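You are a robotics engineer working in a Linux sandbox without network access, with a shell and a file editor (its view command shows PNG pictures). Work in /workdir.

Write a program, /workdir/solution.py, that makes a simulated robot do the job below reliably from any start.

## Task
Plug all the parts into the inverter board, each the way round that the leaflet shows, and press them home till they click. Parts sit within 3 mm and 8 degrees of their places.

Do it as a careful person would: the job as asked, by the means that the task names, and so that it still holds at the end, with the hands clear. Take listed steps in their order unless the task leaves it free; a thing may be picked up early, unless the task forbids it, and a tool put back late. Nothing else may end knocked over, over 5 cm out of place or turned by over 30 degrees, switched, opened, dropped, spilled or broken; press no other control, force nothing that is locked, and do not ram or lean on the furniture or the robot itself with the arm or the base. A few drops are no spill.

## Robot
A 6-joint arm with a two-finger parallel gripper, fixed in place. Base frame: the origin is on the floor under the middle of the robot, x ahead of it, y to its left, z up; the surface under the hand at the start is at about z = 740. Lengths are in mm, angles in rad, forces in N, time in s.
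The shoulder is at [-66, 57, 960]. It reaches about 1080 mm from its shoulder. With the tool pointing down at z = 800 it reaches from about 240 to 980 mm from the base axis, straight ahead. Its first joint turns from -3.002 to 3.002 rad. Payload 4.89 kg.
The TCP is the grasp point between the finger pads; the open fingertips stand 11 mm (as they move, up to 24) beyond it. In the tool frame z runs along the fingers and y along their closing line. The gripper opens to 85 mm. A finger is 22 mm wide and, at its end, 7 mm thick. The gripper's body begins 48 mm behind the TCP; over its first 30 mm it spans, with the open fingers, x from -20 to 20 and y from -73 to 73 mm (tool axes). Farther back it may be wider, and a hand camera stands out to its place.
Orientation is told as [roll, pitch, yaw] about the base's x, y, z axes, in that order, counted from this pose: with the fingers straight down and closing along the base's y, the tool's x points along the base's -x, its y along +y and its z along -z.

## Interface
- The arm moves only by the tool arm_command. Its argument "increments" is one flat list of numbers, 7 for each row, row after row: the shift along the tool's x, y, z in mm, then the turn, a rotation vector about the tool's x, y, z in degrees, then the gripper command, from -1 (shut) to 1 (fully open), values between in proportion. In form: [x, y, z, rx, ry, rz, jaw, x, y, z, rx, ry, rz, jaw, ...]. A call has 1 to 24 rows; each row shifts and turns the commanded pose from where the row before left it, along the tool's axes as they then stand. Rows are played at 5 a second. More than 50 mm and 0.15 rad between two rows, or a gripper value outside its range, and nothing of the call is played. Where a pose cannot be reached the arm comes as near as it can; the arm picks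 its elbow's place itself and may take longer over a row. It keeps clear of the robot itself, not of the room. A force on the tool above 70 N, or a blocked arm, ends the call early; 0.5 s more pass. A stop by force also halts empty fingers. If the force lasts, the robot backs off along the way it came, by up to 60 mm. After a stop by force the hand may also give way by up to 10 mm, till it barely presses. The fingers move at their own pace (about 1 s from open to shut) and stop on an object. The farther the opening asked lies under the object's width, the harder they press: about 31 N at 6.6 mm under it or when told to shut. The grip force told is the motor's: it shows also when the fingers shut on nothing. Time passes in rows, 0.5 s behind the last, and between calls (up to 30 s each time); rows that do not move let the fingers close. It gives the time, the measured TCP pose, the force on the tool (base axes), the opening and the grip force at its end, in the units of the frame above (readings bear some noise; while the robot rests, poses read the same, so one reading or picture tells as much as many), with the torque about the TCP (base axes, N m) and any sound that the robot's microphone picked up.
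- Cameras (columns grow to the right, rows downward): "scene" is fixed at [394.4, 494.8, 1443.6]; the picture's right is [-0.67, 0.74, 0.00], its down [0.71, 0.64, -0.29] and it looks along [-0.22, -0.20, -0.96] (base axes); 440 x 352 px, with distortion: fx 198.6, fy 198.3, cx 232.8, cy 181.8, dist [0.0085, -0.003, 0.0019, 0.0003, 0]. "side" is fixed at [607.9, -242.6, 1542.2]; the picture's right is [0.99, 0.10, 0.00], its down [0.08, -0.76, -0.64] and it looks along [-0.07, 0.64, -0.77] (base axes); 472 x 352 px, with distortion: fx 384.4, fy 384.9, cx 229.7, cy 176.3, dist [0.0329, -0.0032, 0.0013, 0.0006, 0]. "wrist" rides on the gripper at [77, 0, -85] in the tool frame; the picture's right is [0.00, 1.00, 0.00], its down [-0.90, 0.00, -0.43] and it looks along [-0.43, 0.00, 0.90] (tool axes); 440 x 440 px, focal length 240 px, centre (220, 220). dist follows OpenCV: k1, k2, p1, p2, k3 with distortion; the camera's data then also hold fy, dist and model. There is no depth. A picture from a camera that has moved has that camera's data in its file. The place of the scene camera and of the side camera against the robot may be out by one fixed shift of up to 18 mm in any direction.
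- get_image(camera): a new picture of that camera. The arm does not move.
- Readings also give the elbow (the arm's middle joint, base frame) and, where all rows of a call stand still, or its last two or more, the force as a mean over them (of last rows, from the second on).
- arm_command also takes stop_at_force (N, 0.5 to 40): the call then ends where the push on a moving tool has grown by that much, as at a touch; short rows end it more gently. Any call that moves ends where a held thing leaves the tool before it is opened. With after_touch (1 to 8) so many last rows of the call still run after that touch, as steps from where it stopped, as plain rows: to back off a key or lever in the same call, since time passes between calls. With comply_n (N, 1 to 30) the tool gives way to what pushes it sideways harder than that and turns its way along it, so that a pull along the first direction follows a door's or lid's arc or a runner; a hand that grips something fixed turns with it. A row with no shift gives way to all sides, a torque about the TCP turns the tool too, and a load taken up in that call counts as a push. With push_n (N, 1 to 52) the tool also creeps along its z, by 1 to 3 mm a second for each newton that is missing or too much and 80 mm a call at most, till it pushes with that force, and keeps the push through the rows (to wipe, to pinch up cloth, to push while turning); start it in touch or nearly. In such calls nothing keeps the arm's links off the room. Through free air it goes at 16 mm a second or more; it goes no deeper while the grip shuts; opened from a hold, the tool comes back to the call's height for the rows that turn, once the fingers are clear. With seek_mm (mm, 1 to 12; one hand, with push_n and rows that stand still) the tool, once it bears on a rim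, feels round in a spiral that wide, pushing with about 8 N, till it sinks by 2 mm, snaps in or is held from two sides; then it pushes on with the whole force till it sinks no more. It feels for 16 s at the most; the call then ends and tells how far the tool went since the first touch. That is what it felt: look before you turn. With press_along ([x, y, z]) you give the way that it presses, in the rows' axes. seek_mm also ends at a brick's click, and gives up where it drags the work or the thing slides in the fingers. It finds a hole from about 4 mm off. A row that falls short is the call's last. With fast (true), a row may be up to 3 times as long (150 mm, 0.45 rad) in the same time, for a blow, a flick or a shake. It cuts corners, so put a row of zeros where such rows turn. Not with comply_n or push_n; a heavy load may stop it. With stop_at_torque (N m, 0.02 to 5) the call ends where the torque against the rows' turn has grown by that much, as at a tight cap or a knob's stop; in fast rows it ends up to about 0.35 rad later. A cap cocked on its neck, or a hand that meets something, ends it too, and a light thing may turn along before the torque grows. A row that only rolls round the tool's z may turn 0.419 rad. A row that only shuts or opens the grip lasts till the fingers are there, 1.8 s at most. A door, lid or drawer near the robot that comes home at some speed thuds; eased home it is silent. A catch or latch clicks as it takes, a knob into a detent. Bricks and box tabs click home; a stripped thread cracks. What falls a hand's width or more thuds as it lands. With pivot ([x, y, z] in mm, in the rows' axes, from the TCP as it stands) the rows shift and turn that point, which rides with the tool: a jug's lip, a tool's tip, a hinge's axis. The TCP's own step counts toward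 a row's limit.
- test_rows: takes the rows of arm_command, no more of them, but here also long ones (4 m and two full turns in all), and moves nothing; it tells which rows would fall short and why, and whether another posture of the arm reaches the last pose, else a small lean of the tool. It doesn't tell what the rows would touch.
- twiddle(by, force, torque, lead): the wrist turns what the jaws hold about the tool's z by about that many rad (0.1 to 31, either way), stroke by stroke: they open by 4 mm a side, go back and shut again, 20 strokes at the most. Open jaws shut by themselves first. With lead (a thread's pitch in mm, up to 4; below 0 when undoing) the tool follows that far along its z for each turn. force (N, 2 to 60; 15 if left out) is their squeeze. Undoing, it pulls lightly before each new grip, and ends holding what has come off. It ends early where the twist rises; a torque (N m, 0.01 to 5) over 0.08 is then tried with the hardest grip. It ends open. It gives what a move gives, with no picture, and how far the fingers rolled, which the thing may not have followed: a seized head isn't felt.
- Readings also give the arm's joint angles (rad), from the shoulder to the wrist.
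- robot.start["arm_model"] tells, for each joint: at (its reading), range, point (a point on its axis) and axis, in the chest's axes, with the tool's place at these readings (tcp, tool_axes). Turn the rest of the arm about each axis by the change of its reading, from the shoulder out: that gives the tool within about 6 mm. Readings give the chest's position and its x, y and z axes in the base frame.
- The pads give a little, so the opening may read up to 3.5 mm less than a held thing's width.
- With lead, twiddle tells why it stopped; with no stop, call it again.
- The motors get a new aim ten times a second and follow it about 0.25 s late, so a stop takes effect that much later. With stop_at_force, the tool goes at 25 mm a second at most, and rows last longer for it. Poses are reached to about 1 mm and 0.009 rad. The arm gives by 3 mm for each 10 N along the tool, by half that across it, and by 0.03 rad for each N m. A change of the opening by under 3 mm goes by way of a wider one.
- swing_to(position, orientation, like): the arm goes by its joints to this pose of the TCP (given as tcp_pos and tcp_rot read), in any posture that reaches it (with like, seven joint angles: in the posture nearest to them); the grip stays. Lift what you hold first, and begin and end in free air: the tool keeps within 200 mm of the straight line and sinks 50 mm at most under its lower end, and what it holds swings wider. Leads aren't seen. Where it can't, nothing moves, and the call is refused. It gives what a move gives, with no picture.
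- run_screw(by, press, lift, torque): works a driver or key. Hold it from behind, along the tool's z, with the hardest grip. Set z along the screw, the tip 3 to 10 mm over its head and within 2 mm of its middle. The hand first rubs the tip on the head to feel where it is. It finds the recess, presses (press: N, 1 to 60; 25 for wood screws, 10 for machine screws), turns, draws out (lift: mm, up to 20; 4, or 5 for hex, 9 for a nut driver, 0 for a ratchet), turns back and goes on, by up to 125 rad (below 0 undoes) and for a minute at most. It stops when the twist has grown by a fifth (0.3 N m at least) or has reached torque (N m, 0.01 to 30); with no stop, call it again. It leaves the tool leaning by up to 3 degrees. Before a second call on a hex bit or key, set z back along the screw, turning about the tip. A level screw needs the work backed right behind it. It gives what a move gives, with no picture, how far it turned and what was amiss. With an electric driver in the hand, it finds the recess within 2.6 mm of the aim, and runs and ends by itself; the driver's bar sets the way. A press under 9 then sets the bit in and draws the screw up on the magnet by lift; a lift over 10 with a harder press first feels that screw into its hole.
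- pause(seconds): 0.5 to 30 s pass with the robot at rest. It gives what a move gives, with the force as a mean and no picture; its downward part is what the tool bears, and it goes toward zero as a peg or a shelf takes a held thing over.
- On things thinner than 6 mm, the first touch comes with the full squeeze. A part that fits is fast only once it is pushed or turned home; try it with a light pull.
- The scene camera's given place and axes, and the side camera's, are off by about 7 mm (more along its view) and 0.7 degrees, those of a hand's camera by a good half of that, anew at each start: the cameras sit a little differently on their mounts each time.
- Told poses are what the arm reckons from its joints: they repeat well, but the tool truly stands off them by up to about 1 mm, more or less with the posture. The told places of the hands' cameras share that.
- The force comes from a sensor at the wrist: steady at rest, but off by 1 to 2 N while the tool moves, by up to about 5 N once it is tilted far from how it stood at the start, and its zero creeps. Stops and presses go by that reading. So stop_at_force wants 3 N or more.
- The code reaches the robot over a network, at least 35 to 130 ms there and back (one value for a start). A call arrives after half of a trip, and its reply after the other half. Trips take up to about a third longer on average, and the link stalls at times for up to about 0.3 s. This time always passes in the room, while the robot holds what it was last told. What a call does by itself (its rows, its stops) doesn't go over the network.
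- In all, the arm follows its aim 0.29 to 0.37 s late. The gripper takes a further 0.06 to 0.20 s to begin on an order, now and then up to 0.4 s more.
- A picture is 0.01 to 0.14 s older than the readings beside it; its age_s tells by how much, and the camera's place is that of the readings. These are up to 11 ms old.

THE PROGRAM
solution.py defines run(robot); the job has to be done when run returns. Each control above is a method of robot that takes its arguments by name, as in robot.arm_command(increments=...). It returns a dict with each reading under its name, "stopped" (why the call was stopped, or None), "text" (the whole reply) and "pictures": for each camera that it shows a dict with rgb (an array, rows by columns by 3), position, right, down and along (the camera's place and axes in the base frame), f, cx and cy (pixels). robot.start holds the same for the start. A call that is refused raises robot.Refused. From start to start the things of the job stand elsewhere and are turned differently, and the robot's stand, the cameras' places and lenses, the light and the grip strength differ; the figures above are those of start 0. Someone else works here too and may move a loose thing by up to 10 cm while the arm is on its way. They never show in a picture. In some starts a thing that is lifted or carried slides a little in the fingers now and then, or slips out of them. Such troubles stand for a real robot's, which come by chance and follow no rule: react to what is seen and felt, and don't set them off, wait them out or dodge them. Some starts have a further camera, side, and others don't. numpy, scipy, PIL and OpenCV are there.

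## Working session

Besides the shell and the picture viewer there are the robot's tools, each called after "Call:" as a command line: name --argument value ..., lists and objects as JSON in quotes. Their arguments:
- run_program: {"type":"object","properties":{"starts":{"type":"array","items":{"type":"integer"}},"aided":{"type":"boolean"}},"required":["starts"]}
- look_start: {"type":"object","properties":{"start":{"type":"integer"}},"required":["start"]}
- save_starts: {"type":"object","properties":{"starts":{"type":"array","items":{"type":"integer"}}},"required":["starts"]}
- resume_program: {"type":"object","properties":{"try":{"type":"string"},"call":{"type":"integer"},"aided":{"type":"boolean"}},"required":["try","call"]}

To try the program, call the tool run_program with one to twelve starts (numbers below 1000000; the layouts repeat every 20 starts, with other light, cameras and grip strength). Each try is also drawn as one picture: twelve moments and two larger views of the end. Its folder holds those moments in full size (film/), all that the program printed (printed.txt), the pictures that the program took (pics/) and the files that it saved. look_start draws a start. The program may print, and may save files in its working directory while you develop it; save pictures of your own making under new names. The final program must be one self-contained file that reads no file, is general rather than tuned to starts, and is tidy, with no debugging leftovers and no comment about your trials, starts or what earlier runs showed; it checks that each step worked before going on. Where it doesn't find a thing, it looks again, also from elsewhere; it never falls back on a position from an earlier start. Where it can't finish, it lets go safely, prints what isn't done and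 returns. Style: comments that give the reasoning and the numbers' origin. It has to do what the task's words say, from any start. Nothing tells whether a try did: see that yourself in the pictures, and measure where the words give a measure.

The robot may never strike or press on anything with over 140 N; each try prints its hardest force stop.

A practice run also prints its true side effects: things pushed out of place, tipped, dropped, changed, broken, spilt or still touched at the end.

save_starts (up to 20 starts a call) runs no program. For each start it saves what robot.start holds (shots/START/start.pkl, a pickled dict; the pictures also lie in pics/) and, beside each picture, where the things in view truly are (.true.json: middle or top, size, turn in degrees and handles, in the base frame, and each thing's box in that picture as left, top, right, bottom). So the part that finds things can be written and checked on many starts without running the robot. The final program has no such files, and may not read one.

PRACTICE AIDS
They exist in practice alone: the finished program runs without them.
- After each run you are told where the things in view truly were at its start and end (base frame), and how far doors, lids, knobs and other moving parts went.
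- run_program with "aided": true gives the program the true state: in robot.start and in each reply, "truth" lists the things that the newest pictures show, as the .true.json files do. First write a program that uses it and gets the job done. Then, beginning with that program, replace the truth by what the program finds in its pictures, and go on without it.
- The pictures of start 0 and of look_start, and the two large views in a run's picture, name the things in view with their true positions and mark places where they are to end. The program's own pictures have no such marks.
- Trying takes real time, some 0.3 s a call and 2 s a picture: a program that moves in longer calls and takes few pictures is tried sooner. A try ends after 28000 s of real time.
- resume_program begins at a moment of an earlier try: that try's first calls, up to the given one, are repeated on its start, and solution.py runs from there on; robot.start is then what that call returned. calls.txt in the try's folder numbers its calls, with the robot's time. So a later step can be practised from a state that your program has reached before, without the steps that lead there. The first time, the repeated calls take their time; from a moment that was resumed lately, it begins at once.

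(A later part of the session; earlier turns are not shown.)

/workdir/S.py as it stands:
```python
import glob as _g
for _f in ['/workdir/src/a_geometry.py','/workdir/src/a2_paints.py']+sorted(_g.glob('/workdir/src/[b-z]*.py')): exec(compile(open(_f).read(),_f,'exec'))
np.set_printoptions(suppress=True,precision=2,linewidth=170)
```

Call:
run_program --starts '[15,11,3,6,8,9,14,16,18,19]' --aided true

```text
start 15: the program ran to its end; ended at 1062 s after 556 calls; force stops 0; side effects: none; picture: runs/014_start15/film.png
truly, at the start (base frame, mm): gate driver card middle [520.0, 590.0, 771.0], turned -45.0 degrees; gate driver card middle [470.0, 640.0, 771.0], turned -45.0 degrees; gate driver card middle [802.0, 307.0, 771.0], turned -45.0 degrees; gate driver card middle [852.0, 258.0, 771.0], turned -45.0 degrees; round capacitor middle [772.0, 458.0, 771.0], turned 163.0 degrees; round capacitor middle [620.0, 620.0, 771.0], turned 94.0 degrees; round capacitor middle [320.0, 695.0, 763.0], turned 44.0 degrees; ring choke middle [652.0, 196.0, 757.0], turned -179.0 degrees; current sensor middle [903.0, 125.0, 753.0], turned 97.0 degrees; control card middle [714.0, 205.0, 774.0], turned -45.0 degrees; black relay middle [895.0, 335.0, 765.0], turned 166.0 degrees; yellow fuse middle [641.0, 466.0, 752.0], turned -137.0 degrees; yellow fuse middle [591.0, 542.0, 752.0], turned 79.0 degrees; orange terminal block middle [343.0, 481.0, 763.0], turned 8.0 degrees; green terminal block middle [852.0, 368.0, 763.0], turned -23.0 degrees; inverter main board middle [580.0, 368.0, 770.0], turned -45.0 degrees
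truly, at the end (base frame, mm): gate driver card middle [636.0, 387.0, 802.0], turned -45.0 degrees; gate driver card middle [605.0, 355.0, 802.0], turned -45.0 degrees; gate driver card middle [569.0, 390.0, 802.0], turned -45.0 degrees; gate driver card middle [601.0, 422.0, 802.0], turned -45.0 degrees; round capacitor middle [488.0, 409.0, 803.0], turned -45.0 degrees; round capacitor middle [521.0, 442.0, 803.0], turned -45.0 degrees; round capacitor middle [555.0, 475.0, 804.0], turned -45.0 degrees; ring choke middle [686.0, 339.0, 805.0], turned 135.0 degrees; current sensor middle [653.0, 306.0, 798.0], turned -45.0 degrees; control card middle [560.0, 342.0, 805.0], turned -45.0 degrees; black relay middle [626.0, 271.0, 798.0], turned -45.0 degrees; yellow fuse middle [500.0, 351.0, 797.0], turned 135.0 degrees; yellow fuse middle [532.0, 319.0, 797.0], turned 135.0 degrees; orange terminal block middle [450.0, 395.0, 796.0], turned -45.0 degrees; green terminal block middle [569.0, 279.0, 796.0], turned -45.0 degrees; inverter main board middle [580.0, 368.0, 770.0], turned -45.0 degrees
5 troubles; All parts are plugged in. 1062

start 11: the program ran to its end; ended at 1116 s after 551 calls; force stops 0; side effects: none; picture: runs/014_start11/film.png
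truly, at the start (base frame, mm): gate driver card middle [626.0, 555.0, 771.0], turned -45.0 degrees; gate driver card middle [576.0, 604.0, 771.0], turned -45.0 degrees; gate driver card middle [908.0, 272.0, 771.0], turned -45.0 degrees; gate driver card middle [958.0, 223.0, 771.0], turned -45.0 degrees; round capacitor middle [706.0, 537.0, 771.0], turned 139.0 degrees; round capacitor middle [672.0, 581.0, 771.0], turned -46.0 degrees; round capacitor middle [321.0, 571.0, 755.0], turned -125.0 degrees; ring choke middle [776.0, 139.0, 757.0], turned -33.0 degrees; current sensor middle [818.0, 394.0, 755.0], turned -38.0 degrees; control card middle [820.0, 169.0, 774.0], turned -45.0 degrees; black relay middle [745.0, 466.0, 765.0], turned -107.0 degrees; yellow fuse middle [487.0, 392.0, 752.0], turned -56.0 degrees; yellow fuse middle [432.0, 498.0, 752.0], turned 109.0 degrees; orange terminal block middle [459.0, 678.0, 755.0], turned 7.0 degrees; green terminal block middle [881.0, 71.0, 763.0], turned -28.0 degrees
truly, at the end (base frame, mm): gate driver card middle [742.0, 352.0, 802.0], turned -45.0 degrees; gate driver card middle [710.0, 320.0, 802.0], turned -45.0 degrees; gate driver card middle [675.0, 355.0, 802.0], turned -45.0 degrees; gate driver card middle [707.0, 387.0, 802.0], turned -45.0 degrees; round capacitor middle [661.0, 440.0, 803.0], turned -45.0 degrees; round capacitor middle [628.0, 407.0, 803.0], turned -45.0 degrees; round capacitor middle [595.0, 373.0, 803.0], turned -45.0 degrees; ring choke middle [792.0, 304.0, 805.0], turned 135.0 degrees; current sensor middle [759.0, 271.0, 798.0], turned -45.0 degrees; control card middle [666.0, 306.0, 805.0], turned -45.0 degrees; black relay middle [731.0, 236.0, 799.0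], turned -45.0 degrees; yellow fuse middle [606.0, 316.0, 797.0], turned 135.0 degrees; yellow fuse middle [638.0, 284.0, 797.0], turned 135.0 degrees; orange terminal block middle [556.0, 360.0, 796.0], turned -45.0 degrees; green terminal block middle [675.0, 243.0, 795.0], turned -45.0 degrees; inverter main board middle [686.0, 332.0, 770.0], turned -45.0 degrees
13 troubles; All parts are plugged in. 1116

start 3: the program ran to its end; ended at 1041 s after 526 calls; force stops 0; side effects: none; picture: runs/014_start3/film.png
truly, at the start (base frame, mm): gate driver card middle [685.0, -50.0, 771.0], turned -90.0 degrees; gate driver card middle [685.0, 20.0, 771.0], turned -90.0 degrees; gate driver card middle [685.0, -450.0, 771.0], turned -90.0 degrees; gate driver card middle [685.0, -520.0, 771.0], turned -90.0 degrees; round capacitor middle [492.0, -25.0, 771.0], turned -171.0 degrees; round capacitor middle [706.0, -128.0, 771.0], turned -47.0 degrees; round capacitor middle [780.0, 8.0, 771.0], turned 144.0 degrees; ring choke middle [491.0, -602.0, 757.0], turned 31.0 degrees; current sensor middle [722.0, -268.0, 755.0], turned 13.0 degrees; control card middle [550.0, -460.0, 774.0], turned -90.0 degrees; black relay middle [747.0, -416.0, 765.0], turned 155.0 degrees; yellow fuse middle [728.0, -177.0, 752.0], turned 131.0 degrees; yellow fuse middle [627.0, 159.0, 747.0], turned -62.0 degrees; orange terminal block middle [429.0, -82.0, 750.0], turned -115.0 degrees; green terminal block middle [704.0, -681.0, 755.0], turned 124.0 degrees; inverter main board middle [570.0, -250.0, 770.0], turned -90.0 degrees
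truly, at the end (base frame, mm): gate driver card middle [624.0, -276.0, 802.0], turned -90.0 degrees; gate driver card middle [579.0, -276.0, 802.0], turned -90.0 degrees; gate driver card middle [579.0, -226.0, 802.0], turned -90.0 degrees; gate driver card middle [624.0, -226.0, 802.0], turned -90.0 degrees; round capacitor middle [581.0, -157.0, 804.0], turned -90.0 degrees; round capacitor middle [534.0, -156.0, 803.0], turned -90.0 degrees; round capacitor middle [628.0, -156.0, 803.0], turned -90.0 degrees; ring choke middle [625.0, -345.0, 805.0], turned -90.0 degrees; current sensor middle [578.0, -345.0, 798.0], turned -90.0 degrees; control card middle [538.0, -254.0, 805.0], turned -90.0 degrees; black relay middle [534.0, -350.0, 798.0], turned -90.0 degrees; yellow fuse middle [502.0, -250.0, 797.0], turned 90.0 degrees; yellow fuse middle [502.0, -205.0, 797.0], turned 90.0 degrees; orange terminal block middle [497.0, -138.0, 796.0], turned -90.0 degrees; green terminal block middle [499.0, -305.0, 795.0], turned -90.0 degrees; inverter main board middle [570.0, -250.0, 770.0], turned -90.0 degrees
10 troubles; All parts are plugged in. 1041

start 6: the program ran to its end; ended at 876 s after 474 calls; force stops 0; side effects: none; picture: runs/014_start6/film.png
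truly, at the start (base frame, mm): gate driver card middle [555.0, 484.0, 771.0], turned -45.0 degrees; gate driver card middle [505.0, 534.0, 771.0], turned -45.0 degrees; gate driver card middle [838.0, 202.0, 771.0], turned -45.0 degrees; gate driver card middle [887.0, 152.0, 771.0], turned -45.0 degrees; round capacitor middle [284.0, 393.0, 755.0], turned -47.0 degrees; round capacitor middle [587.0, 529.0, 771.0], turned -161.0 degrees; round capacitor middle [367.0, 397.0, 771.0], turned 40.0 degrees; ring choke middle [935.0, -4.0, 753.0], turned -158.0 degrees; current sensor middle [662.0, 55.0, 755.0], turned 58.0 degrees; control card middle [749.0, 99.0, 774.0], turned -45.0 degrees; black relay middle [803.0, 321.0, 765.0], turned -63.0 degrees; yellow fuse middle [740.0, 414.0, 752.0], turned 92.0 degrees; yellow fuse middle [651.0, 460.0, 752.0], turned -12.0 degrees; orange terminal block middle [440.0, 332.0, 763.0], turned 131.0 degrees; green terminal block middle [759.0, 351.0, 763.0], turned -123.0 degrees
truly, at the end (base frame, mm): gate driver card middle [672.0, 281.0, 802.0], turned -45.0 degrees; gate driver card middle [640.0, 249.0, 802.0], turned -45.0 degrees; gate driver card middle [604.0, 285.0, 802.0], turned -45.0 degrees; gate driver card middle [636.0, 316.0, 802.0], turned -45.0 degrees; round capacitor middle [521.0, 305.0, 805.0], turned -45.0 degrees; round capacitor middle [590.0, 369.0, 803.0], turned -45.0 degrees; round capacitor middle [557.0, 336.0, 804.0], turned -45.0 degrees; ring choke middle [722.0, 233.0, 805.0], turned -45.0 degrees; current sensor middle [688.0, 200.0, 798.0], turned -45.0 degrees; control card middle [595.0, 236.0, 805.0], turned -45.0 degrees; black relay middle [661.0, 165.0, 799.0],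 turned -45.0 degrees; yellow fuse middle [536.0, 245.0, 797.0], turned 135.0 degrees; yellow fuse middle [567.0, 214.0, 797.0], turned 135.0 degrees; orange terminal block middle [485.0, 290.0, 795.0], turned -45.0 degrees; green terminal block middle [604.0, 173.0, 796.0], turned -45.0 degrees; inverter main board middle [615.0, 262.0, 770.0], turned -45.0 degrees
7 troubles; All parts are plugged in. 876

start 8: the program ran to its end; ended at 1176 s after 606 calls; force stops 0; side effects: none; picture: runs/014_start8/film.png
truly, at the start (base frame, mm): gate driver card middle [590.0, 590.0, 771.0], turned -45.0 degrees; gate driver card middle [541.0, 640.0, 771.0], turned -45.0 degrees; gate driver card middle [873.0, 308.0, 771.0], turned -45.0 degrees; gate driver card middle [923.0, 258.0, 771.0], turned -45.0 degrees; round capacitor middle [621.0, 652.0, 771.0], turned 24.0 degrees; round capacitor middle [452.0, 431.0, 771.0], turned -36.0 degrees; round capacitor middle [418.0, 472.0, 771.0], turned -146.0 degrees; ring choke middle [772.0, 146.0, 757.0], turned 20.0 degrees; current sensor middle [798.0, 93.0, 755.0], turned -69.0 degrees; control card middle [785.0, 205.0, 774.0], turned -45.0 degrees; black relay middle [889.0, 390.0, 765.0], turned 22.0 degrees; yellow fuse middle [418.0, 706.0, 747.0], turned -161.0 degrees; yellow fuse middle [369.0, 496.0, 752.0], turned 1.0 degrees; orange terminal block middle [321.0, 604.0, 755.0], turned 177.0 degrees; green terminal block middle [958.0, 295.0, 763.0], turned 47.0 degrees
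truly, at the end (base frame, mm): gate driver card middle [707.0, 387.0, 802.0], turned -45.0 degrees; gate driver card middle [675.0, 355.0, 802.0], turned -45.0 degrees; gate driver card middle [640.0, 390.0, 802.0], turned -45.0 degrees; gate driver card middle [672.0, 422.0, 802.0], turned -45.0 degrees; round capacitor middle [592.0, 442.0, 803.0], turned -45.0 degrees; round capacitor middle [559.0, 409.0, 804.0], turned -45.0 degrees; round capacitor middle [625.0, 475.0, 803.0], turned -45.0 degrees; ring choke middle [757.0, 340.0, 805.0], turned 135.0 degrees; current sensor middle [724.0, 306.0, 798.0], turned -45.0 degrees; control card middle [631.0, 342.0, 805.0], turned -45.0 degrees; black relay middle [696.0, 271.0, 798.0], turned -45.0 degrees; yellow fuse middle [603.0, 319.0, 797.0], turned 135.0 degrees; yellow fuse middle [571.0, 351.0, 797.0], turned 135.0 degrees; orange terminal block middle [520.0, 396.0, 796.0], turned -45.0 degrees; green terminal block middle [639.0, 279.0, 795.0], turned -45.0 degrees; inverter main board middle [651.0, 368.0, 770.0], turned -45.0 degrees
11 troubles; All parts are plugged in. 1176

start 9: the program ran to its end; ended at 1156 s after 652 calls; force stops 0; side effects: none; picture: runs/014_start9/film.png
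truly, at the start (base frame, mm): gate driver card middle [685.0, 50.0, 771.0], turned -90.0 degrees; gate driver card middle [685.0, 120.0, 771.0], turned -90.0 degrees; gate driver card middle [685.0, -350.0, 771.0], turned -90.0 degrees; gate driver card middle [685.0, -420.0, 771.0], turned -90.0 degrees; round capacitor middle [705.0, -17.0, 771.0], turned 58.0 degrees; round capacitor middle [741.0, -120.0, 771.0], turned -178.0 degrees; round capacitor middle [664.0, 261.0, 763.0], turned -10.0 degrees; ring choke middle [783.0, -232.0, 757.0], turned 9.0 degrees; current sensor middle [506.0, -452.0, 755.0], turned 54.0 degrees; control card middle [550.0, -360.0, 774.0], turned -90.0 degrees; black relay middle [549.0, -532.0, 765.0], turned -16.0 degrees; yellow fuse middle [477.0, 242.0, 751.0], turned 134.0 degrees; yellow fuse middle [506.0, 151.0, 752.0], turned -96.0 degrees; orange terminal block middle [543.0, 254.0, 755.0], turned -42.0 degrees; green terminal block middle [499.0, -526.0, 763.0], turned 38.0 degrees; inverter main board middle [570.0, -150.0, 770.0], turned -90.0 degrees
truly, at the end (base frame, mm): gate driver card middle [623.0, -177.0, 802.0], turned -90.0 degrees; gate driver card middle [578.0, -176.0, 802.0], turned -90.0 degrees; gate driver card middle [578.0, -126.0, 802.0], turned -90.0 degrees; gate driver card middle [623.0, -126.0, 802.0], turned -90.0 degrees; round capacitor middle [581.0, -56.0, 803.0], turned -90.0 degrees; round capacitor middle [534.0, -56.0, 804.0], turned -90.0 degrees; round capacitor middle [628.0, -56.0, 803.0], turned -90.0 degrees; ring choke middle [625.0, -245.0, 805.0], turned -90.0 degrees; current sensor middle [578.0, -245.0, 799.0], turned -90.0 degrees; control card middle [537.0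, -154.0, 805.0], turned -90.0 degrees; black relay middle [549.0, -532.0, 765.0], turned -16.0 degrees; yellow fuse middle [502.0, -150.0, 797.0], turned 90.0 degrees; yellow fuse middle [502.0, -105.0, 797.0], turned 90.0 degrees; orange terminal block middle [497.0, -38.0, 796.0], turned -90.0 degrees; green terminal block middle [499.0, -205.0, 795.0], turned -90.0 degrees; inverter main board middle [570.0, -150.0, 770.0], turned -90.0 degrees
39 troubles; Not plugged in: 1 x relay 1156

start 14: the program ran to its end; ended at 1551 s after 855 calls; force stops 0; side effects: none; picture: runs/014_start14/film.png
truly, at the start (base frame, mm): gate driver card middle [685.0, 0.0, 771.0], turned -90.0 degrees; gate driver card middle [685.0, 70.0, 771.0], turned -90.0 degrees; gate driver card middle [685.0, -400.0, 771.0], turned -90.0 degrees; gate driver card middle [685.0, -470.0, 771.0], turned -90.0 degrees; round capacitor middle [679.0, 247.0, 763.0], turned 9.0 degrees; round capacitor middle [507.0, 124.0, 771.0], turned -75.0 degrees; round capacitor middle [727.0, 2.0, 771.0], turned -103.0 degrees; ring choke middle [472.0, -542.0, 757.0], turned -8.0 degrees; current sensor middle [604.0, -627.0, 747.0], turned 115.0 degrees; control card middle [549.0, -410.0, 774.0], turned -90.0 degrees; black relay middle [492.0, -363.0, 765.0], turned -178.0 degrees; yellow fuse middle [700.0, -59.0, 752.0], turned -115.0 degrees; yellow fuse middle [510.0, 208.0, 747.0], turned 54.0 degrees; orange terminal block middle [465.0, 41.0, 763.0], turned -18.0 degrees; green terminal block middle [484.0, -440.0, 763.0], turned 92.0 degrees; inverter main board middle [570.0, -200.0, 770.0], turned -90.0 degrees
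truly, at the end (base frame, mm): gate driver card middle [623.0, -227.0, 802.0], turned -90.0 degrees; gate driver card middle [578.0, -227.0, 803.0], turned -90.0 degrees; gate driver card middle [578.0, -177.0, 802.0], turned -90.0 degrees; gate driver card middle [623.0, -177.0, 802.0], turned -90.0 degrees; round capacitor middle [628.0, -106.0, 803.0], turned -90.0 degrees; round capacitor middle [581.0, -106.0, 803.0], turned -90.0 degrees; round capacitor middle [534.0, -106.0, 803.0], turned -90.0 degrees; ring choke middle [625.0, -295.0, 805.0], turned -90.0 degrees; current sensor middle [578.0, -295.0, 798.0], turned -90.0 degrees; control card middle [537.0, -204.0, 805.0], turned -90.0 degrees; black relay middle [492.0, -363.0, 765.0], turned -178.0 degrees; yellow fuse middle [502.0, -156.0, 797.0], turned 90.0 degrees; yellow fuse middle [502.0, -201.0, 797.0], turned 90.0 degrees; orange terminal block middle [497.0, -88.0, 796.0], turned -90.0 degrees; green terminal block middle [499.0, -256.0, 796.0], turned -90.0 degrees; inverter main board middle [570.0, -200.0, 770.0], turned -90.0 degrees
42 troubles; Not plugged in: 1 x relay 1551

start 16: the program ran to its end; ended at 849 s after 445 calls; force stops 0; side effects: none; picture: runs/014_start16/film.png
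truly, at the start (base frame, mm): gate driver card middle [100.0, 685.0, 771.0], turned 0.0 degrees; gate driver card middle [30.0, 685.0, 771.0], turned 0.0 degrees; gate driver card middle [500.0, 685.0, 771.0], turned 0.0 degrees; gate driver card middle [570.0, 685.0, 771.0], turned 0.0 degrees; round capacitor middle [64.0, 417.0, 755.0], turned 18.0 degrees; round capacitor middle [-150.0, 660.0, 763.0], turned -69.0 degrees; round capacitor middle [58.0, 776.0, 771.0], turned -88.0 degrees; ring choke middle [499.0, 740.0, 757.0], turned -10.0 degrees; current sensor middle [683.0, 528.0, 755.0], turned 28.0 degrees; control card middle [510.0, 550.0, 774.0], turned 0.0 degrees; black relay middle [224.0, 735.0, 765.0], turned -115.0 degrees; yellow fuse middle [3.0, 762.0, 752.0], turned 174.0 degrees; yellow fuse middle [127.0, 761.0, 752.0], turned -56.0 degrees; orange terminal block middle [-146.0, 570.0, 755.0], turned -2.0 degrees; green terminal block middle [336.0, 705.0, 763.0], turned -116.0 degrees; inverter main board middle [300.0, 570.0, 770.0], turned 0.0 degrees
truly, at the end (base frame, mm): gate driver card middle [326.0, 623.0, 802.0], turned 0.0 degrees; gate driver card middle [327.0, 578.0, 802.0], turned 0.0 degrees; gate driver card middle [276.0, 578.0, 802.0], turned 0.0 degrees; gate driver card middle [277.0, 623.0, 802.0], turned 0.0 degrees; round capacitor middle [207.0, 534.0, 804.0], turned 0.0 degrees; round capacitor middle [206.0, 581.0, 803.0], turned 0.0 degrees; round capacitor middle [206.0, 628.0, 804.0], turned 0.0 degrees; ring choke middle [395.0, 625.0, 805.0], turned 0.0 degrees; current sensor middle [395.0, 578.0, 798.0], turned 0.0 degrees; control card middle [304.0, 537.0, 805.0], turned 0.0 degrees; black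 relay middle [401.0, 534.0, 798.0], turned 0.0 degrees; yellow fuse middle [300.0, 502.0, 797.0], turned -180.0 degrees; yellow fuse middle [256.0, 502.0, 797.0], turned -180.0 degrees; orange terminal block middle [189.0, 497.0, 796.0], turned 0.0 degrees; green terminal block middle [355.0, 499.0, 796.0], turned 0.0 degrees; inverter main board middle [300.0, 570.0, 770.0], turned 0.0 degrees
5 troubles; All parts are plugged in. 849

start 18: the program ran to its end; ended at 986 s after 505 calls; force stops 0; side effects: none; picture: runs/014_start18/film.png
truly, at the start (base frame, mm): gate driver card middle [685.0, -50.0, 771.0], turned -90.0 degrees; gate driver card middle [685.0, 20.0, 771.0], turned -90.0 degrees; gate driver card middle [685.0, -450.0, 771.0], turned -90.0 degrees; gate driver card middle [685.0, -520.0, 771.0], turned -90.0 degrees; round capacitor middle [518.0, 174.0, 755.0], turned -11.0 degrees; round capacitor middle [514.0, 74.0, 771.0], turned -3.0 degrees; round capacitor middle [785.0, -96.0, 771.0], turned -3.0 degrees; ring choke middle [780.0, -390.0, 757.0], turned 47.0 degrees; current sensor middle [566.0, -672.0, 747.0], turned 92.0 degrees; control card middle [549.0, -460.0, 774.0], turned -90.0 degrees; black relay middle [772.0, -537.0, 765.0], turned 80.0 degrees; yellow fuse middle [730.0, -65.0, 752.0], turned -165.0 degrees; yellow fuse middle [470.0, 58.0, 752.0], turned 107.0 degrees; orange terminal block middle [603.0, 191.0, 755.0], turned 127.0 degrees; green terminal block middle [506.0, -566.0, 763.0], turned 135.0 degrees
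truly, at the end (base frame, mm): gate driver card middle [624.0, -277.0, 802.0], turned -90.0 degrees; gate driver card middle [579.0, -277.0, 803.0], turned -90.0 degrees; gate driver card middle [579.0, -227.0, 802.0], turned -90.0 degrees; gate driver card middle [624.0, -227.0, 802.0], turned -90.0 degrees; round capacitor middle [534.0, -156.0, 804.0], turned -90.0 degrees; round capacitor middle [581.0, -156.0, 803.0], turned -90.0 degrees; round capacitor middle [628.0, -157.0, 803.0], turned -90.0 degrees; ring choke middle [625.0, -346.0, 805.0], turned -90.0 degrees; current sensor middle [578.0, -346.0, 798.0], turned -90.0 degrees; control card middle [538.0, -255.0, 805.0], turned -90.0 degrees; black relay middle [534.0, -351.0, 799.0], turned -90.0 degrees; yellow fuse middle [502.0, -206.0, 797.0], turned 90.0 degrees; yellow fuse middle [502.0, -251.0, 797.0], turned 90.0 degrees; orange terminal block middle [498.0, -139.0, 796.0], turned -90.0 degrees; green terminal block middle [499.0, -306.0, 796.0], turned -90.0 degrees; inverter main board middle [570.0, -250.0, 770.0], turned -90.0 degrees
10 troubles; All parts are plugged in. 986

start 19: the program ran to its end; ended at 925 s after 470 calls; force stops 0; side effects: none; picture: runs/014_start19/film.png
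truly, at the start (base frame, mm): gate driver card middle [520.0, 520.0, 771.0], turned -45.0 degrees; gate driver card middle [470.0, 569.0, 771.0], turned -45.0 degrees; gate driver card middle [802.0, 237.0, 771.0], turned -45.0 degrees; gate driver card middle [852.0, 187.0, 771.0], turned -45.0 degrees; round capacitor middle [559.0, 581.0, 771.0], turned -124.0 degrees; round capacitor middle [746.0, 433.0, 771.0], turned 24.0 degrees; round capacitor middle [580.0, 526.0, 771.0], turned -129.0 degrees; ring choke middle [833.0, 11.0, 757.0], turned 57.0 degrees; current sensor middle [738.0, 363.0, 755.0], turned -4.0 degrees; control card middle [714.0, 134.0, 774.0], turned -45.0 degrees; black relay middle [1016.0, 108.0, 757.0], turned -109.0 degrees; yellow fuse middle [648.0, 527.0, 752.0], turned 92.0 degrees; yellow fuse middle [321.0, 617.0, 747.0], turned 3.0 degrees; orange terminal block middle [360.0, 381.0, 763.0], turned -19.0 degrees; green terminal block middle [784.0, 289.0, 763.0], turned 145.0 degrees; inverter main board middle [580.0, 297.0, 770.0], turned -45.0 degrees
truly, at the end (base frame, mm): gate driver card middle [636.0, 317.0, 802.0], turned -45.0 degrees; gate driver card middle [605.0, 284.0, 802.0], turned -45.0 degrees; gate driver card middle [569.0, 320.0, 802.0], turned -45.0 degrees; gate driver card middle [601.0, 352.0, 802.0], turned -45.0 degrees; round capacitor middle [555.0, 404.0, 803.0], turned -45.0 degrees; round capacitor middle [488.0, 338.0, 803.0], turned -45.0 degrees; round capacitor middle [521.0, 372.0, 804.0], turned -45.0 degrees; ring choke middle [686.0, 269.0, 805.0], turned -45.0 degrees; current sensor middle [653.0, 236.0, 798.0], turned -45.0 degrees; control card middle [560.0, 271.0,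 805.0], turned -45.0 degrees; black relay middle [625.0, 201.0, 799.0], turned -45.0 degrees; yellow fuse middle [500.0, 281.0, 797.0], turned 135.0 degrees; yellow fuse middle [532.0, 249.0, 797.0], turned 135.0 degrees; orange terminal block middle [450.0, 325.0, 795.0], turned -45.0 degrees; green terminal block middle [569.0, 208.0, 795.0], turned -45.0 degrees; inverter main board middle [580.0, 297.0, 770.0], turned -45.0 degrees
5 troubles; All parts are plugged in. 925
```

```bash
cd /workdir; for s in 9 14; do echo == $s; grep -n -i "relay\|found" runs/014_start$s/log.txt | cut -c1-170 | head -40; done
```

```text
== 9
3:  found gate driver card [270 115 22.3] [-0.01 0.05 1.00] [2.08 0.85 0.46 0.77]
4:  found gate driver card [200 115 22.1] [-0.01 0.05 1.00] [2.04 0.84 0.40 0.80]
5:  found gate driver card [-200 115 22.7] [-0.01 0.06 1.00] [1.83 0.79 0.32 0.72]
6:  found gate driver card [-270 115 22.7] [-0.00 0.06 1.00] [1.71 0.75 0.19 0.77]
7:  found current sensor [306 -58.8 6.9] [0.01 1.00 -0.02] [2.41 0.85 0.68 0.89]
8:  found ring choke [81.4 213 9.1] [-0.00 1.00 -0.05] [2.42 0.89 0.68 0.85]
9:  found control card [210 -20.8 25.0] [0.00 0.05 1.00] [2.33 0.88 0.65 0.80]
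10:  found fuse [-302 -64.7 4.0] [0.91 0.21 0.37] [1.84 0.80 0.50 0.54]
11:  found fuse [-392 -93.4 2.82] [-0.26 0.95 -0.17] [1.76 0.64 0.39 0.74]
12:  found green terminal block [377 -70.9 14.5] [-0.02 -0.03 1.00] [2.34 0.86 0.68 0.80]
13:  found orange terminal block [-404 -27.0 6.7] [-0.01 -0.01 1.00] [2.04 0.70 0.54 0.79]
14:  found capacitor [-133 135 22.2] [-0.01 -0.01 1.00] [2.40 0.94 0.59 0.87]
15:  found capacitor [-30.0 171 22.4] [0.00 0.00 1.00] [2.14 0.91 0.39 0.84]
16:  found capacitor [-410 94.5 14.8] [0.00 -0.02 1.00] [2.12 0.78 0.58 0.77]
17:  found relay [-96.9 -365 53.7] [0.21 -0.20 -0.96] [1.83 0.93 0.77 0.12]
190:relay 598
197:relay: the arm did not get there (it fell short); looking again.
201:relay 623
203:relay: the arm did not get there (it fell short); looking again.
204:relay 629
205:relay: the arm did not get there (it fell short); looking again.
206:relay 632
207:relay: the arm did not get there (it fell short); looking again.
208:relay 635
209:relay: the arm did not get there (it fell short); looking again.
210:relay 639
211:relay: the arm did not get there (it fell short); looking again.
212:relay 642
213:relay: the arm did not get there (it fell short); looking again.
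214:relay 645
215:relay: the arm did not get there (it fell short); looking again.
216:relay 649
217:relay: the arm did not get there (it fell short); looking again.
218:relay 652
219:relay: the arm did not get there (it fell short); looking again.
220:relay 655
221:relay: the arm did not get there (it fell short); looking again.
222:relay 659
223:relay: the arm did not get there (it fell short); looking again.
224:relay 662
== 14
3:  found gate driver card [271 114 22.4] [0.02 0.07 1.00] [1.86 0.83 0.43 0.61]
4:  found gate driver card [201 115 22.0] [0.03 0.09 1.00] [1.77 0.81 0.38 0.58]
5:  found gate driver card [-200 115 22.1] [-0.00 0.05 1.00] [1.66 0.82 0.29 0.55]
6:  found gate driver card [-269 115 22.0] [0.03 0.08 1.00] [1.54 0.75 0.19 0.60]
7:  found current sensor [427 33.0 -0.64] [-0.05 1.00 0.02] [2.40 0.93 0.77 0.70]
8:  found ring choke [341 -98.4 9.1] [-0.02 -1.00 -0.06] [2.19 0.84 0.61 0.75]
9:  found control card [210 -20.9 25.4] [-0.02 0.07 1.00] [2.14 0.86 0.62 0.66]
10:  found fuse [-141 129 4.6] [0.02 -1.00 0.04] [2.32 0.92 0.69 0.71]
11:  found fuse [-407 -59.5 -0.67] [0.13 -0.96 0.24] [2.16 0.84 0.68 0.64]
12:  found green terminal block [240 -86.3 13.9] [-0.01 0.03 1.00] [2.08 0.80 0.63 0.65]
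13:  found orange terminal block [-241 -105 15.8] [-0.00 0.02 1.00] [1.96 0.68 0.53 0.75]
14:  found capacitor [-446 109 14.8] [0.02 -0.01 1.00] [2.21 0.85 0.67 0.69]
15:  found capacitor [-202 157 23.4] [-0.01 0.02 1.00] [1.96 0.85 0.35 0.76]
16:  found capacitor [-323 -63.0 22.8] [0.00 -0.02 1.00] [1.62 0.78 0.20 0.64]
17:  found relay [-124 -363 31.8] [0.37 -0.78 0.49] [1.84 0.92 0.75 0.17]
239:relay 738
247:relay: the arm did not get there (it fell short); looking again.
248:relay 770
249:relay: the arm did not get there (it fell short); looking again.
250:relay 786
251:relay: the arm did not get there (it fell short); looking again.
252:relay 790
255:relay: the arm did not get there (it fell short); looking again.
256:relay 817
257:relay: the arm did not get there (it fell short); looking again.
258:relay 820
262:relay: the arm did not get there (it fell short); looking again.
263:relay 834
264:relay: the arm did not get there (it fell short); looking again.
265:relay 838
266:relay: the arm did not get there (it fell short); looking again.
267:relay 841
271:relay: the arm did not get there (it fell short); looking again.
272:relay 853
287:relay: the fingers shut at 21 mm, not on the relay; looking again.
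288:relay 917
303:relay: the fingers shut at 18 mm, not on the relay; looking again.
304:relay 961
320:relay: the fingers shut at 18 mm, not on the relay; looking again.
321:relay 1017
```

```bash
cd /workdir; cat runs/014_start*/log.txt | grep "again\|While" | sed 's/[0-9]\+/N/g' | cut -c1-150 | sort | uniq -c | sort -rn
```

```text
     54 relay: the arm did not get there (it fell short); looking again.
     21 While clearing up: the arm did not get there (it fell short).
      5 ring choke: there is no clear way; looking again.
      3 relay: the fingers shut at N mm, not on the relay; looking again.
      3 fuse: the arm did not get there (it fell short); looking again.
      3   seek stopped in row N: it sank and bears again, or is held from two sides; the commanded pose i True [-N.N -N.N -N.N -N.N N.N N.N] [-N.N N.N N.N]
      2 ring choke: the arm did not get there (stopped in row N: the held thing left the tool; the commanded pose is now the measured one); looking again.
      2 relay: the relay is not where it was; looking again.
      2   seek stopped in row N: it sank and bears again, or is held from two sides; the commanded pose i True [N.N N.N N.N N.N N.N N.N] [N.N N.N N.N]
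      2   seek stopped in row N: it sank and bears again, or is held from two sides; the commanded pose i True [N.N -N.N -N.N N.N N.N N.N] [-N.N -N.N N.N]
      2   seek stopped in row N: it sank and bears again, or is held from two sides; the commanded pose i True [-N.N N.N -N.N N.N N.N N.N] [N.N -N.N -N.N]
      2   seek stopped in row N: it sank and bears again, or is held from two sides; the commanded pose i True [-N.N N.N -N.N N.N -N.N -N.N] [N.N N.N N.N]
      2   seek stopped in row N: it sank and bears again, or is held from two sides; the commanded pose i True [-N.N N.N -N.N -N.N N.N N.N] [N.N N.N -N.N]
      2   seek stopped in row N: it sank and bears again, or is held from two sides; the commanded pose i True [-N.N N.N -N.N -N.N N.N N.N] [-N.N N.N N.N]
      2   seek stopped in row N: it sank and bears again, or is held from two sides; the commanded pose i True [-N.N -N.N -N.N -N.N -N.N N.N] [-N.N N.N -N.N]
      1 fuse: the arm did not get there (stopped in row N: the held thing left the tool; the commanded pose is now the measured one); looking again.
      1 capacitor: the capacitor is not in the hand as it was; looking again.
      1   seek stopped in row N: it sank and bears again, or is held from two sides; the commanded pose i True [N.N N.N N.N N.N -N.N -N.N] [-N.N -N.N N.N]
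      1   seek stopped in row N: it sank and bears again, or is held from two sides; the commanded pose i True [N.N N.N N.N -N.N -N.N N.N] [-N.N N.N -N.N]
      1   seek stopped in row N: it sank and bears again, or is held from two sides; the commanded pose i True [N.N N.N -N.N N.N -N.N N.N] [-N.N N.N N.N]
      1   seek stopped in row N: it sank and bears again, or is held from two sides; the commanded pose i True [N.N N.N -N.N N.N -N.N -N.N] [-N.N N.N N.N]
      1   seek stopped in row N: it sank and bears again, or is held from two sides; the commanded pose i True [N.N N.N -N.N N.N -N.N -N.N] [-N.N -N.N N.N]
      1   seek stopped in row N: it sank and bears again, or is held from two sides; the commanded pose i True [N.N N.N -N.N -N.N -N.N N.N] [-N.N N.N N.N]
      1   seek stopped in row N: it sank and bears again, or is held from two sides; the commanded pose i True [N.N -N.N N.N N.N N.N N.N] [N.N -N.N N.N]
      1   seek stopped in row N: it sank and bears again, or is held from two sides; the commanded pose i True [N.N -N.N N.N N.N N.N -N.N] [N.N N.N -N.N]
      1   seek stopped in row N: it sank and bears again, or is held from two sides; the commanded pose i True [N.N -N.N N.N N.N -N.N N.N] [N.N N.N N.N]
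      1   seek stopped in row N: it sank and bears again, or is held from two sides; the commanded pose i True [N.N -N.N N.N N.N -N.N -N.N] [-N.N -N.N N.N]
      1   seek stopped in row N: it sank and bears again, or is held from two sides; the commanded pose i True [N.N -N.N N.N -N.N N.N N.N] [N.N -N.N N.N]
      1   seek stopped in row N: it sank and bears again, or is held from two sides; the commanded pose i True [N.N -N.N N.N -N.N N.N N.N] [-N.N -N.N N.N]
      1   seek stopped in row N: it sank and bears again, or is held from two sides; the commanded pose i True [N.N -N.N N.N -N.N N.N -N.N] [-N.N -N.N N.N]
      1   seek stopped in row N: it sank and bears again, or is held from two sides; the commanded pose i True [N.N -N.N N.N -N.N -N.N N.N] [N.N -N.N N.N]
      1   seek stopped in row N: it sank and bears again, or is held from two sides; the commanded pose i True [N.N -N.N -N.N N.N N.N -N.N] [N.N N.N N.N]
      1   seek stopped in row N: it sank and bears again, or is held from two sides; the commanded pose i True [N.N -N.N -N.N N.N N.N -N.N] [N.N N.N -N.N]
      1   seek stopped in row N: it sank and bears again, or is held from two sides; the commanded pose i True [N.N -N.N -N.N N.N N.N -N.N] [-N.N -N.N N.N]
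      1   seek stopped in row N: it sank and bears again, or is held from two sides; the commanded pose i True [N.N -N.N -N.N N.N -N.N -N.N] [N.N N.N -N.N]
      1   seek stopped in row N: it sank and bears again, or is held from two sides; the commanded pose i True [N.N -N.N -N.N -N.N N.N -N.N] [N.N N.N N.N]
      1   seek stopped in row N: it sank and bears again, or is held from two sides; the commanded pose i True [N.N -N.N -N.N -N.N N.N -N.N] [-N.N -N.N -N.N]
      1   seek stopped in row N: it sank and bears again, or is held from two sides; the commanded pose i True [N.N -N.N -N.N -N.N -N.N N.N] [N.N -N.N N.N]
      1   seek stopped in row N: it sank and bears again, or is held from two sides; the commanded pose i True [N.N -N.N -N.N -N.N -N.N -N.N] [-N.N -N.N -N.N]
      1   seek stopped in row N: it sank and bears again, or is held from two sides; the commanded pose i True [-N.N N.N N.N N.N N.N N.N] [N.N N.N -N.N]
      1   seek stopped in row N: it sank and bears again, or is held from two sides; the commanded pose i True [-N.N N.N N.N N.N N.N -N.N] [-N.N N.N N.N]
      1   seek stopped in row N: it sank and bears again, or is held from two sides; the commanded pose i True [-N.N N.N N.N N.N N.N -N.N] [-N.N -N.N -N.N]
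      1   seek stopped in row N: it sank and bears again, or is held from two sides; the commanded pose i True [-N.N N.N N.N N.N -N.N N.N] [N.N N.N N.N]
      1   seek stopped in row N: it sank and bears again, or is held from two sides; the commanded pose i True [-N.N N.N N.N N.N -N.N N.N] [-N.N N.N -N.N]
      1   seek stopped in row N: it sank and bears again, or is held from two sides; the commanded pose i True [-N.N N.N N.N -N.N -N.N N.N] [N.N N.N N.N]
      1   seek stopped in row N: it sank and bears again, or is held from two sides; the commanded pose i True [-N.N N.N -N.N N.N -N.N N.N] [-N.N N.N -N.N]
      1   seek stopped in row N: it sank and bears again, or is held from two sides; the commanded pose i True [-N.N N.N -N.N N.N -N.N N.N] [-N.N -N.N N.N]
      1   seek stopped in row N: it sank and bears again, or is held from two sides; the commanded pose i True [-N.N N.N -N.N N.N -N.N -N.N] [-N.N N.N N.N]
      1   seek stopped in row N: it sank and bears again, or is held from two sides; the commanded pose i True [-N.N N.N -N.N -N.N N.N N.N] [-N.N N.N -N.N]
      1   seek stopped in row N: it sank and bears again, or is held from two sides; the commanded pose i True [-N.N N.N -N.N -N.N -N.N N.N] [-N.N N.N -N.N]
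      1   seek stopped in row N: it sank and bears again, or is held from two sides; the commanded pose i True [-N.N N.N -N.N -N.N -N.N N.N] [-N.N -N.N N.N]
      1   seek stopped in row N: it sank and bears again, or is held from two sides; the commanded pose i True [-N.N N.N -N.N -N.N -N.N -N.N] [N.N -N.N N.N]
      1   seek stopped in row N: it sank and bears again, or is held from two sides; the commanded pose i True [-N.N N.N -N.N -N.N -N.N -N.N] [-N.N N.N N.N]
      1   seek stopped in row N: it sank and bears again, or is held from two sides; the commanded pose i True [-N.N -N.N N.N N.N N.N N.N] [-N.N N.N N.N]
      1   seek stopped in row N: it sank and bears again, or is held from two sides; the commanded pose i True [-N.N -N.N N.N N.N N.N -N.N] [N.N N.N N.N]
      1   seek stopped in row N: it sank and bears again, or is held from two sides; the commanded pose i True [-N.N -N.N N.N N.N -N.N N.N] [-N.N -N.N N.N]
      1   seek stopped in row N: it sank and bears again, or is held from two sides; the commanded pose i True [-N.N -N.N N.N N.N -N.N -N.N] [N.N N.N N.N]
      1   seek stopped in row N: it sank and bears again, or is held from two sides; the commanded pose i True [-N.N -N.N N.N -N.N N.N N.N] [N.N N.N N.N]
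      1   seek stopped in row N: it sank and bears again, or is held from two sides; the commanded pose i True [-N.N -N.N N.N -N.N N.N N.N] [-N.N N.N N.N]
      1   seek stopped in row N: it sank and bears again, or is held from two sides; the commanded pose i True [-N.N -N.N N.N -N.N N.N -N.N] [N.N -N.N N.N]
      1   seek stopped in row N: it sank and bears again, or is held from two sides; the commanded pose i True [-N.N -N.N N.N -N.N -N.N N.N] [-N.N N.N N.N]
      1   seek stopped in row N: it sank and bears again, or is held from two sides; the commanded pose i True [-N.N -N.N -N.N N.N N.N N.N] [N.N N.N N.N]
      1   seek stopped in row N: it sank and bears again, or is held from two sides; the commanded pose i True [-N.N -N.N -N.N N.N N.N N.N] [N.N -N.N N.N]
      1   seek stopped in row N: it sank and bears again, or is held from two sides; the commanded pose i True [-N.N -N.N -N.N N.N N.N N.N] [-N.N N.N -N.N]
      1   seek stopped in row N: it sank and bears again, or is held from two sides; the commanded pose i True [-N.N -N.N -N.N N.N N.N N.N] [-N.N -N.N N.N]
      1   seek stopped in row N: it sank and bears again, or is held from two sides; the commanded pose i True [-N.N -N.N -N.N N.N N.N -N.N] [-N.N N.N N.N]
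      1   seek stopped in row N: it sank and bears again, or is held from two sides; the commanded pose i True [-N.N -N.N -N.N N.N N.N -N.N] [-N.N -N.N -N.N]
      1   seek stopped in row N: it sank and bears again, or is held from two sides; the commanded pose i True [-N.N -N.N -N.N N.N -N.N -N.N] [N.N N.N -N.N]
      1   seek stopped in row N: it sank and bears again, or is held from two sides; the commanded pose i True [-N.N -N.N -N.N N.N -N.N -N.N] [-N.N -N.N N.N]
      1   seek stopped in row N: it sank and bears again, or is held from two sides; the commanded pose i True [-N.N -N.N -N.N -N.N N.N N.N] [N.N N.N N.N]
      1   seek stopped in row N: it sank and bears again, or is held from two sides; the commanded pose i True [-N.N -N.N -N.N -N.N N.N N.N] [-N.N -N.N N.N]
      1   seek stopped in row N: it sank and bears again, or is held from two sides; the commanded pose i True [-N.N -N.N -N.N -N.N -N.N -N.N] [-N.N N.N N.N]
      1   seek stopped in row N: it sank and bears again, or is held from two sides; the commanded pose i False [N.N -N.N N.N N.N N.N N.N] [N.N N.N N.N]
      1   seek stopped in row N: it sank and bears again, or is held from two sides; the commanded pose i False [-N.N N.N N.N N.N N.N N.N] [-N.N N.N -N.N]
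      1   seek stopped in row N: it sank and bears again, or is held from two sides; the commanded pose i False [-N.N -N.N N.N N.N -N.N N.N] [N.N N.N -N.N]
      1   seek stopped in row N: it sank and bears again, or is held from two sides; the commanded pose i False [-N.N -N.N -N.N -N.N N.N N.N] [N.N -N.N N.N]
```

```bash
cd /workdir; sed -n 188,204p runs/014_start9/log.txt | cut -c1-200; echo; sed -n 272,290p runs/014_start14/log.txt | cut -c1-200; cat ep.py; cat calls.py; cat rp.py
```

```text
  touch True False [-0.21 0.07 6.3 0.04 0.00 -0.05] [0.10 0.80 -0.40]
  seek stopped in row 1: it sank and bears again, or is held from two sides; the commanded pose i True [-0.77 -0.09 0.01 -0.12 0.29 0.16] [0.20 1.10 1.40]
relay 598
  fit 1 [-110 -389 76.7] [0.24 0.85 -0.47] dbt,lead,str [1.58 0.00 1.82]
  denied
  fit 1 [-114 -413 -15.8] [0.12 0.98 -0.14] dbt,lead,str [1.90 24.0 1.76]
  fit 2 [-105 -411 15.0] [-0.89 0.43 -0.15] dbt,lead,str [0.78 6.0 1.89]
  fit 3 [-92.2 -417 51.9] [0.33 0.92 -0.20] dbt,lead,str [0.42 15.0 1.97]
  fit 4 [-110 -421 81.4] [0.98 -0.15 -0.13] dbt,lead,str [0.30 0.00 1.88]
relay: the arm did not get there (it fell short); looking again.
While clearing up: the arm did not get there (it fell short).
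While clearing up: the arm did not get there (it fell short).
While clearing up: the arm did not get there (it fell short).
relay 623
  fit 1 [-103 -448 102] [0.45 -0.87 -0.19] dbt,lead,str [1.30 0.00 1.84]
relay: the arm did not get there (it fell short); looking again.
relay 629

relay 853
  fit 1 [-140 -432 256] [-0.72 0.09 -0.69] dbt,lead,str [1.38 0.00 1.75]
  fit 2 [-152 -434 259] [0.12 -0.96 -0.25] dbt,lead,str [0.43 56.7 1.85]
  fit 3 [-150 -432 286] [0.09 -0.92 -0.38] dbt,lead,str [0.26 0.00 1.39]
  fit 4 [-151 -432 290] [0.10 -0.86 -0.51] dbt,lead,str [0.24 0.00 1.36]
  fit 5 [-148 -433 288] [0.08 -0.88 -0.47] dbt,lead,str [0.22 0.00 1.39]
  fit 6 [-148 -433 287] [0.08 -0.88 -0.46] dbt,lead,str [0.21 0.00 1.25]
  fit 7 [-151 -431 284] [0.02 -0.85 -0.52] dbt,lead,str [0.22 0.00 1.29]
  fit 8 [-150 -430 289] [-0.12 -0.80 -0.58] dbt,lead,str [0.18 0.00 1.30]
  fit 9 [-152 -428 287] [-0.09 -0.82 -0.56] dbt,lead,str [0.18 0.00 1.34]
      #480 truth-inspected [315 350 -270] tilt 0/124
  plan floor [-41.6 165 12.9] 18.0 28.8 [6.0 6.0] lean [26.0 60.0]
  last look [0.46 0.13 0.12 -0.07 0.11 0.13] [0.19 0.82 0.66]
  at part False [-0.41 0.21 0.16]
  width 21.1 28.8 [-0.60 0.30 0.20]
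relay: the fingers shut at 21 mm, not on the relay; looking again.
relay 917
  fit 1 [-138 -444 322] [-0.16 0.77 -0.62] dbt,lead,str [1.45 0.00 1.87]
  fit 2 [-126 -431 313] [0.61 -0.05 -0.79] dbt,lead,str [0.39 0.00 1.88]
from rp import *
def load(run):
    EP,c=pickle.load(open(f'/workdir/runs/{run}/ep.pkl','rb')); cal=Calibration(); vars(cal).update(c); return EP,cal
@functools.lru_cache(maxsize=None)
def picfiles(run):
    ns=[int(l.split()[0]) for l in open(f'/workdir/runs/{run}/calls.txt') if 'get_image' in l]
    fs=sorted(glob.glob(f'/workdir/runs/{run}/pics/*.png'),key=lambda f:int(f.split('/')[-1].split('_')[0]))
    fs=[f for f in fs if not f.split('/')[-1].startswith('000_')]
    assert len(fs)==len(ns),(len(fs),len(ns))
    return dict(zip(ns,fs))
def pic(run,n):
    f=picfiles(run)[n]
    d=json.load(open(f[:-4]+'.json')); d['rgb']=np.array(Image.open(f).convert('RGB')); d['n']=n; return d
def things(pl): return [(KINDS[i].shape,T) for i,T in pl]
def tool_at(EP,cal,n):
    r=[e for e in EP if e[0]=='call' and e[1]==n][0][3]
    return inverse(cal.board)@pose(Rotation.from_euler('xyz',r['tcp_rot']).as_matrix()@TOOL_DOWN,r['tcp_pos']),r
np.set_printoptions(suppress=True,precision=2,linewidth=200)
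import pickle,sys,numpy as np
np.set_printoptions(suppress=True,precision=1,linewidth=200)
EP,c=pickle.load(open(f'runs/{sys.argv[1]}/ep.pkl','rb'))
a,b=map(int,sys.argv[2:4])
for e in EP:
    if e[0]=='call' and a<=e[1]<=b:
        k,r=e[2],e[3]; inc=np.reshape(k['increments'],(-1,7))
        print(e[1],len(inc),'sum',inc[:,:6].sum(0),'jaw %.2f'%inc[-1,6],{x:y for x,y in k.items() if x not in('increments','press_along')},'t',r['t'],'pos',r['tcp_pos'],'F',r['ft_force'],'w',r['gripper_width'],r['grasp_force'],(r['stopped'] or '')[:int(sys.argv[4]) if len(sys.argv)>4 else 60],r.get('heard'))
from S import *
import json,glob,pickle,dv,sys
from PIL import Image
KD={k.name:k for k in KINDS}
def pics(run):
    out={}
    for f in sorted(glob.glob(f'/workdir/runs/{run}/pics/*_wrist.png'),key=lambda f:int(f.split('/')[-1].split('_')[0])):
        d=json.load(open(f[:-4]+'.json')); d['rgb']=np.array(Image.open(f).convert('RGB')); out[int(f.split('/')[-1].split('_')[0])]=d
    return out
def calib(run,P):
    import lay
    n=int(run.split('start')[1])%20; o,y,_=lay.board(n); c=Calibration(); c.board=pose(turn(Z,y),(*o,747))
    V=[View(P[k],85,c) for k in list(P)[1:13]]
    calibrate(V[:1],c,[20,6,3,0]); m=calibrate(V[:6],c,[10,5,2,0,0,0]); [v.settle() for v in V]; balance_colours(V,c); return c
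def crop(v,point,placed=(),half=45,size=260,gamma=0.6):
    px=v.project(np.array(point,float)); r=half*v.scale_at(np.array(point,float)); s=size/(2*r)
    M=np.array([[s,0,size/2-s*px[0]],[0,s,size/2-s*px[1]]]); im=cv2.warpAffine(v.rgb,M,(size,size),flags=cv2.INTER_CUBIC)
    im=(255*np.clip(im*v.calibration.gain/255,0,1)**gamma).astype(np.uint8).copy()
    for (sh,T),col in zip(placed,[(0,255,255),(255,0,0),(255,255,0)]*9):
        p,_,_=visible_edges(v,sh,T,lambda q:v.shows(q,False))
        for q in v.project(p)@M[:,:2].T+M[:,2]: cv2.circle(im,(int(q[0]*8),int(q[1]*8)),6,col,-1,cv2.LINE_AA,3)
    return im
def sheet(tiles,n,name='a'):
    tiles=list(tiles)
    while len(tiles)%n: tiles.append(tiles[0]*0)
    cv2.imwrite(f'/workdir/v/{name}.png',np.vstack([np.hstack(tiles[i:i+n]) for i in range(0,len(tiles),n)])[...,::-1])
```

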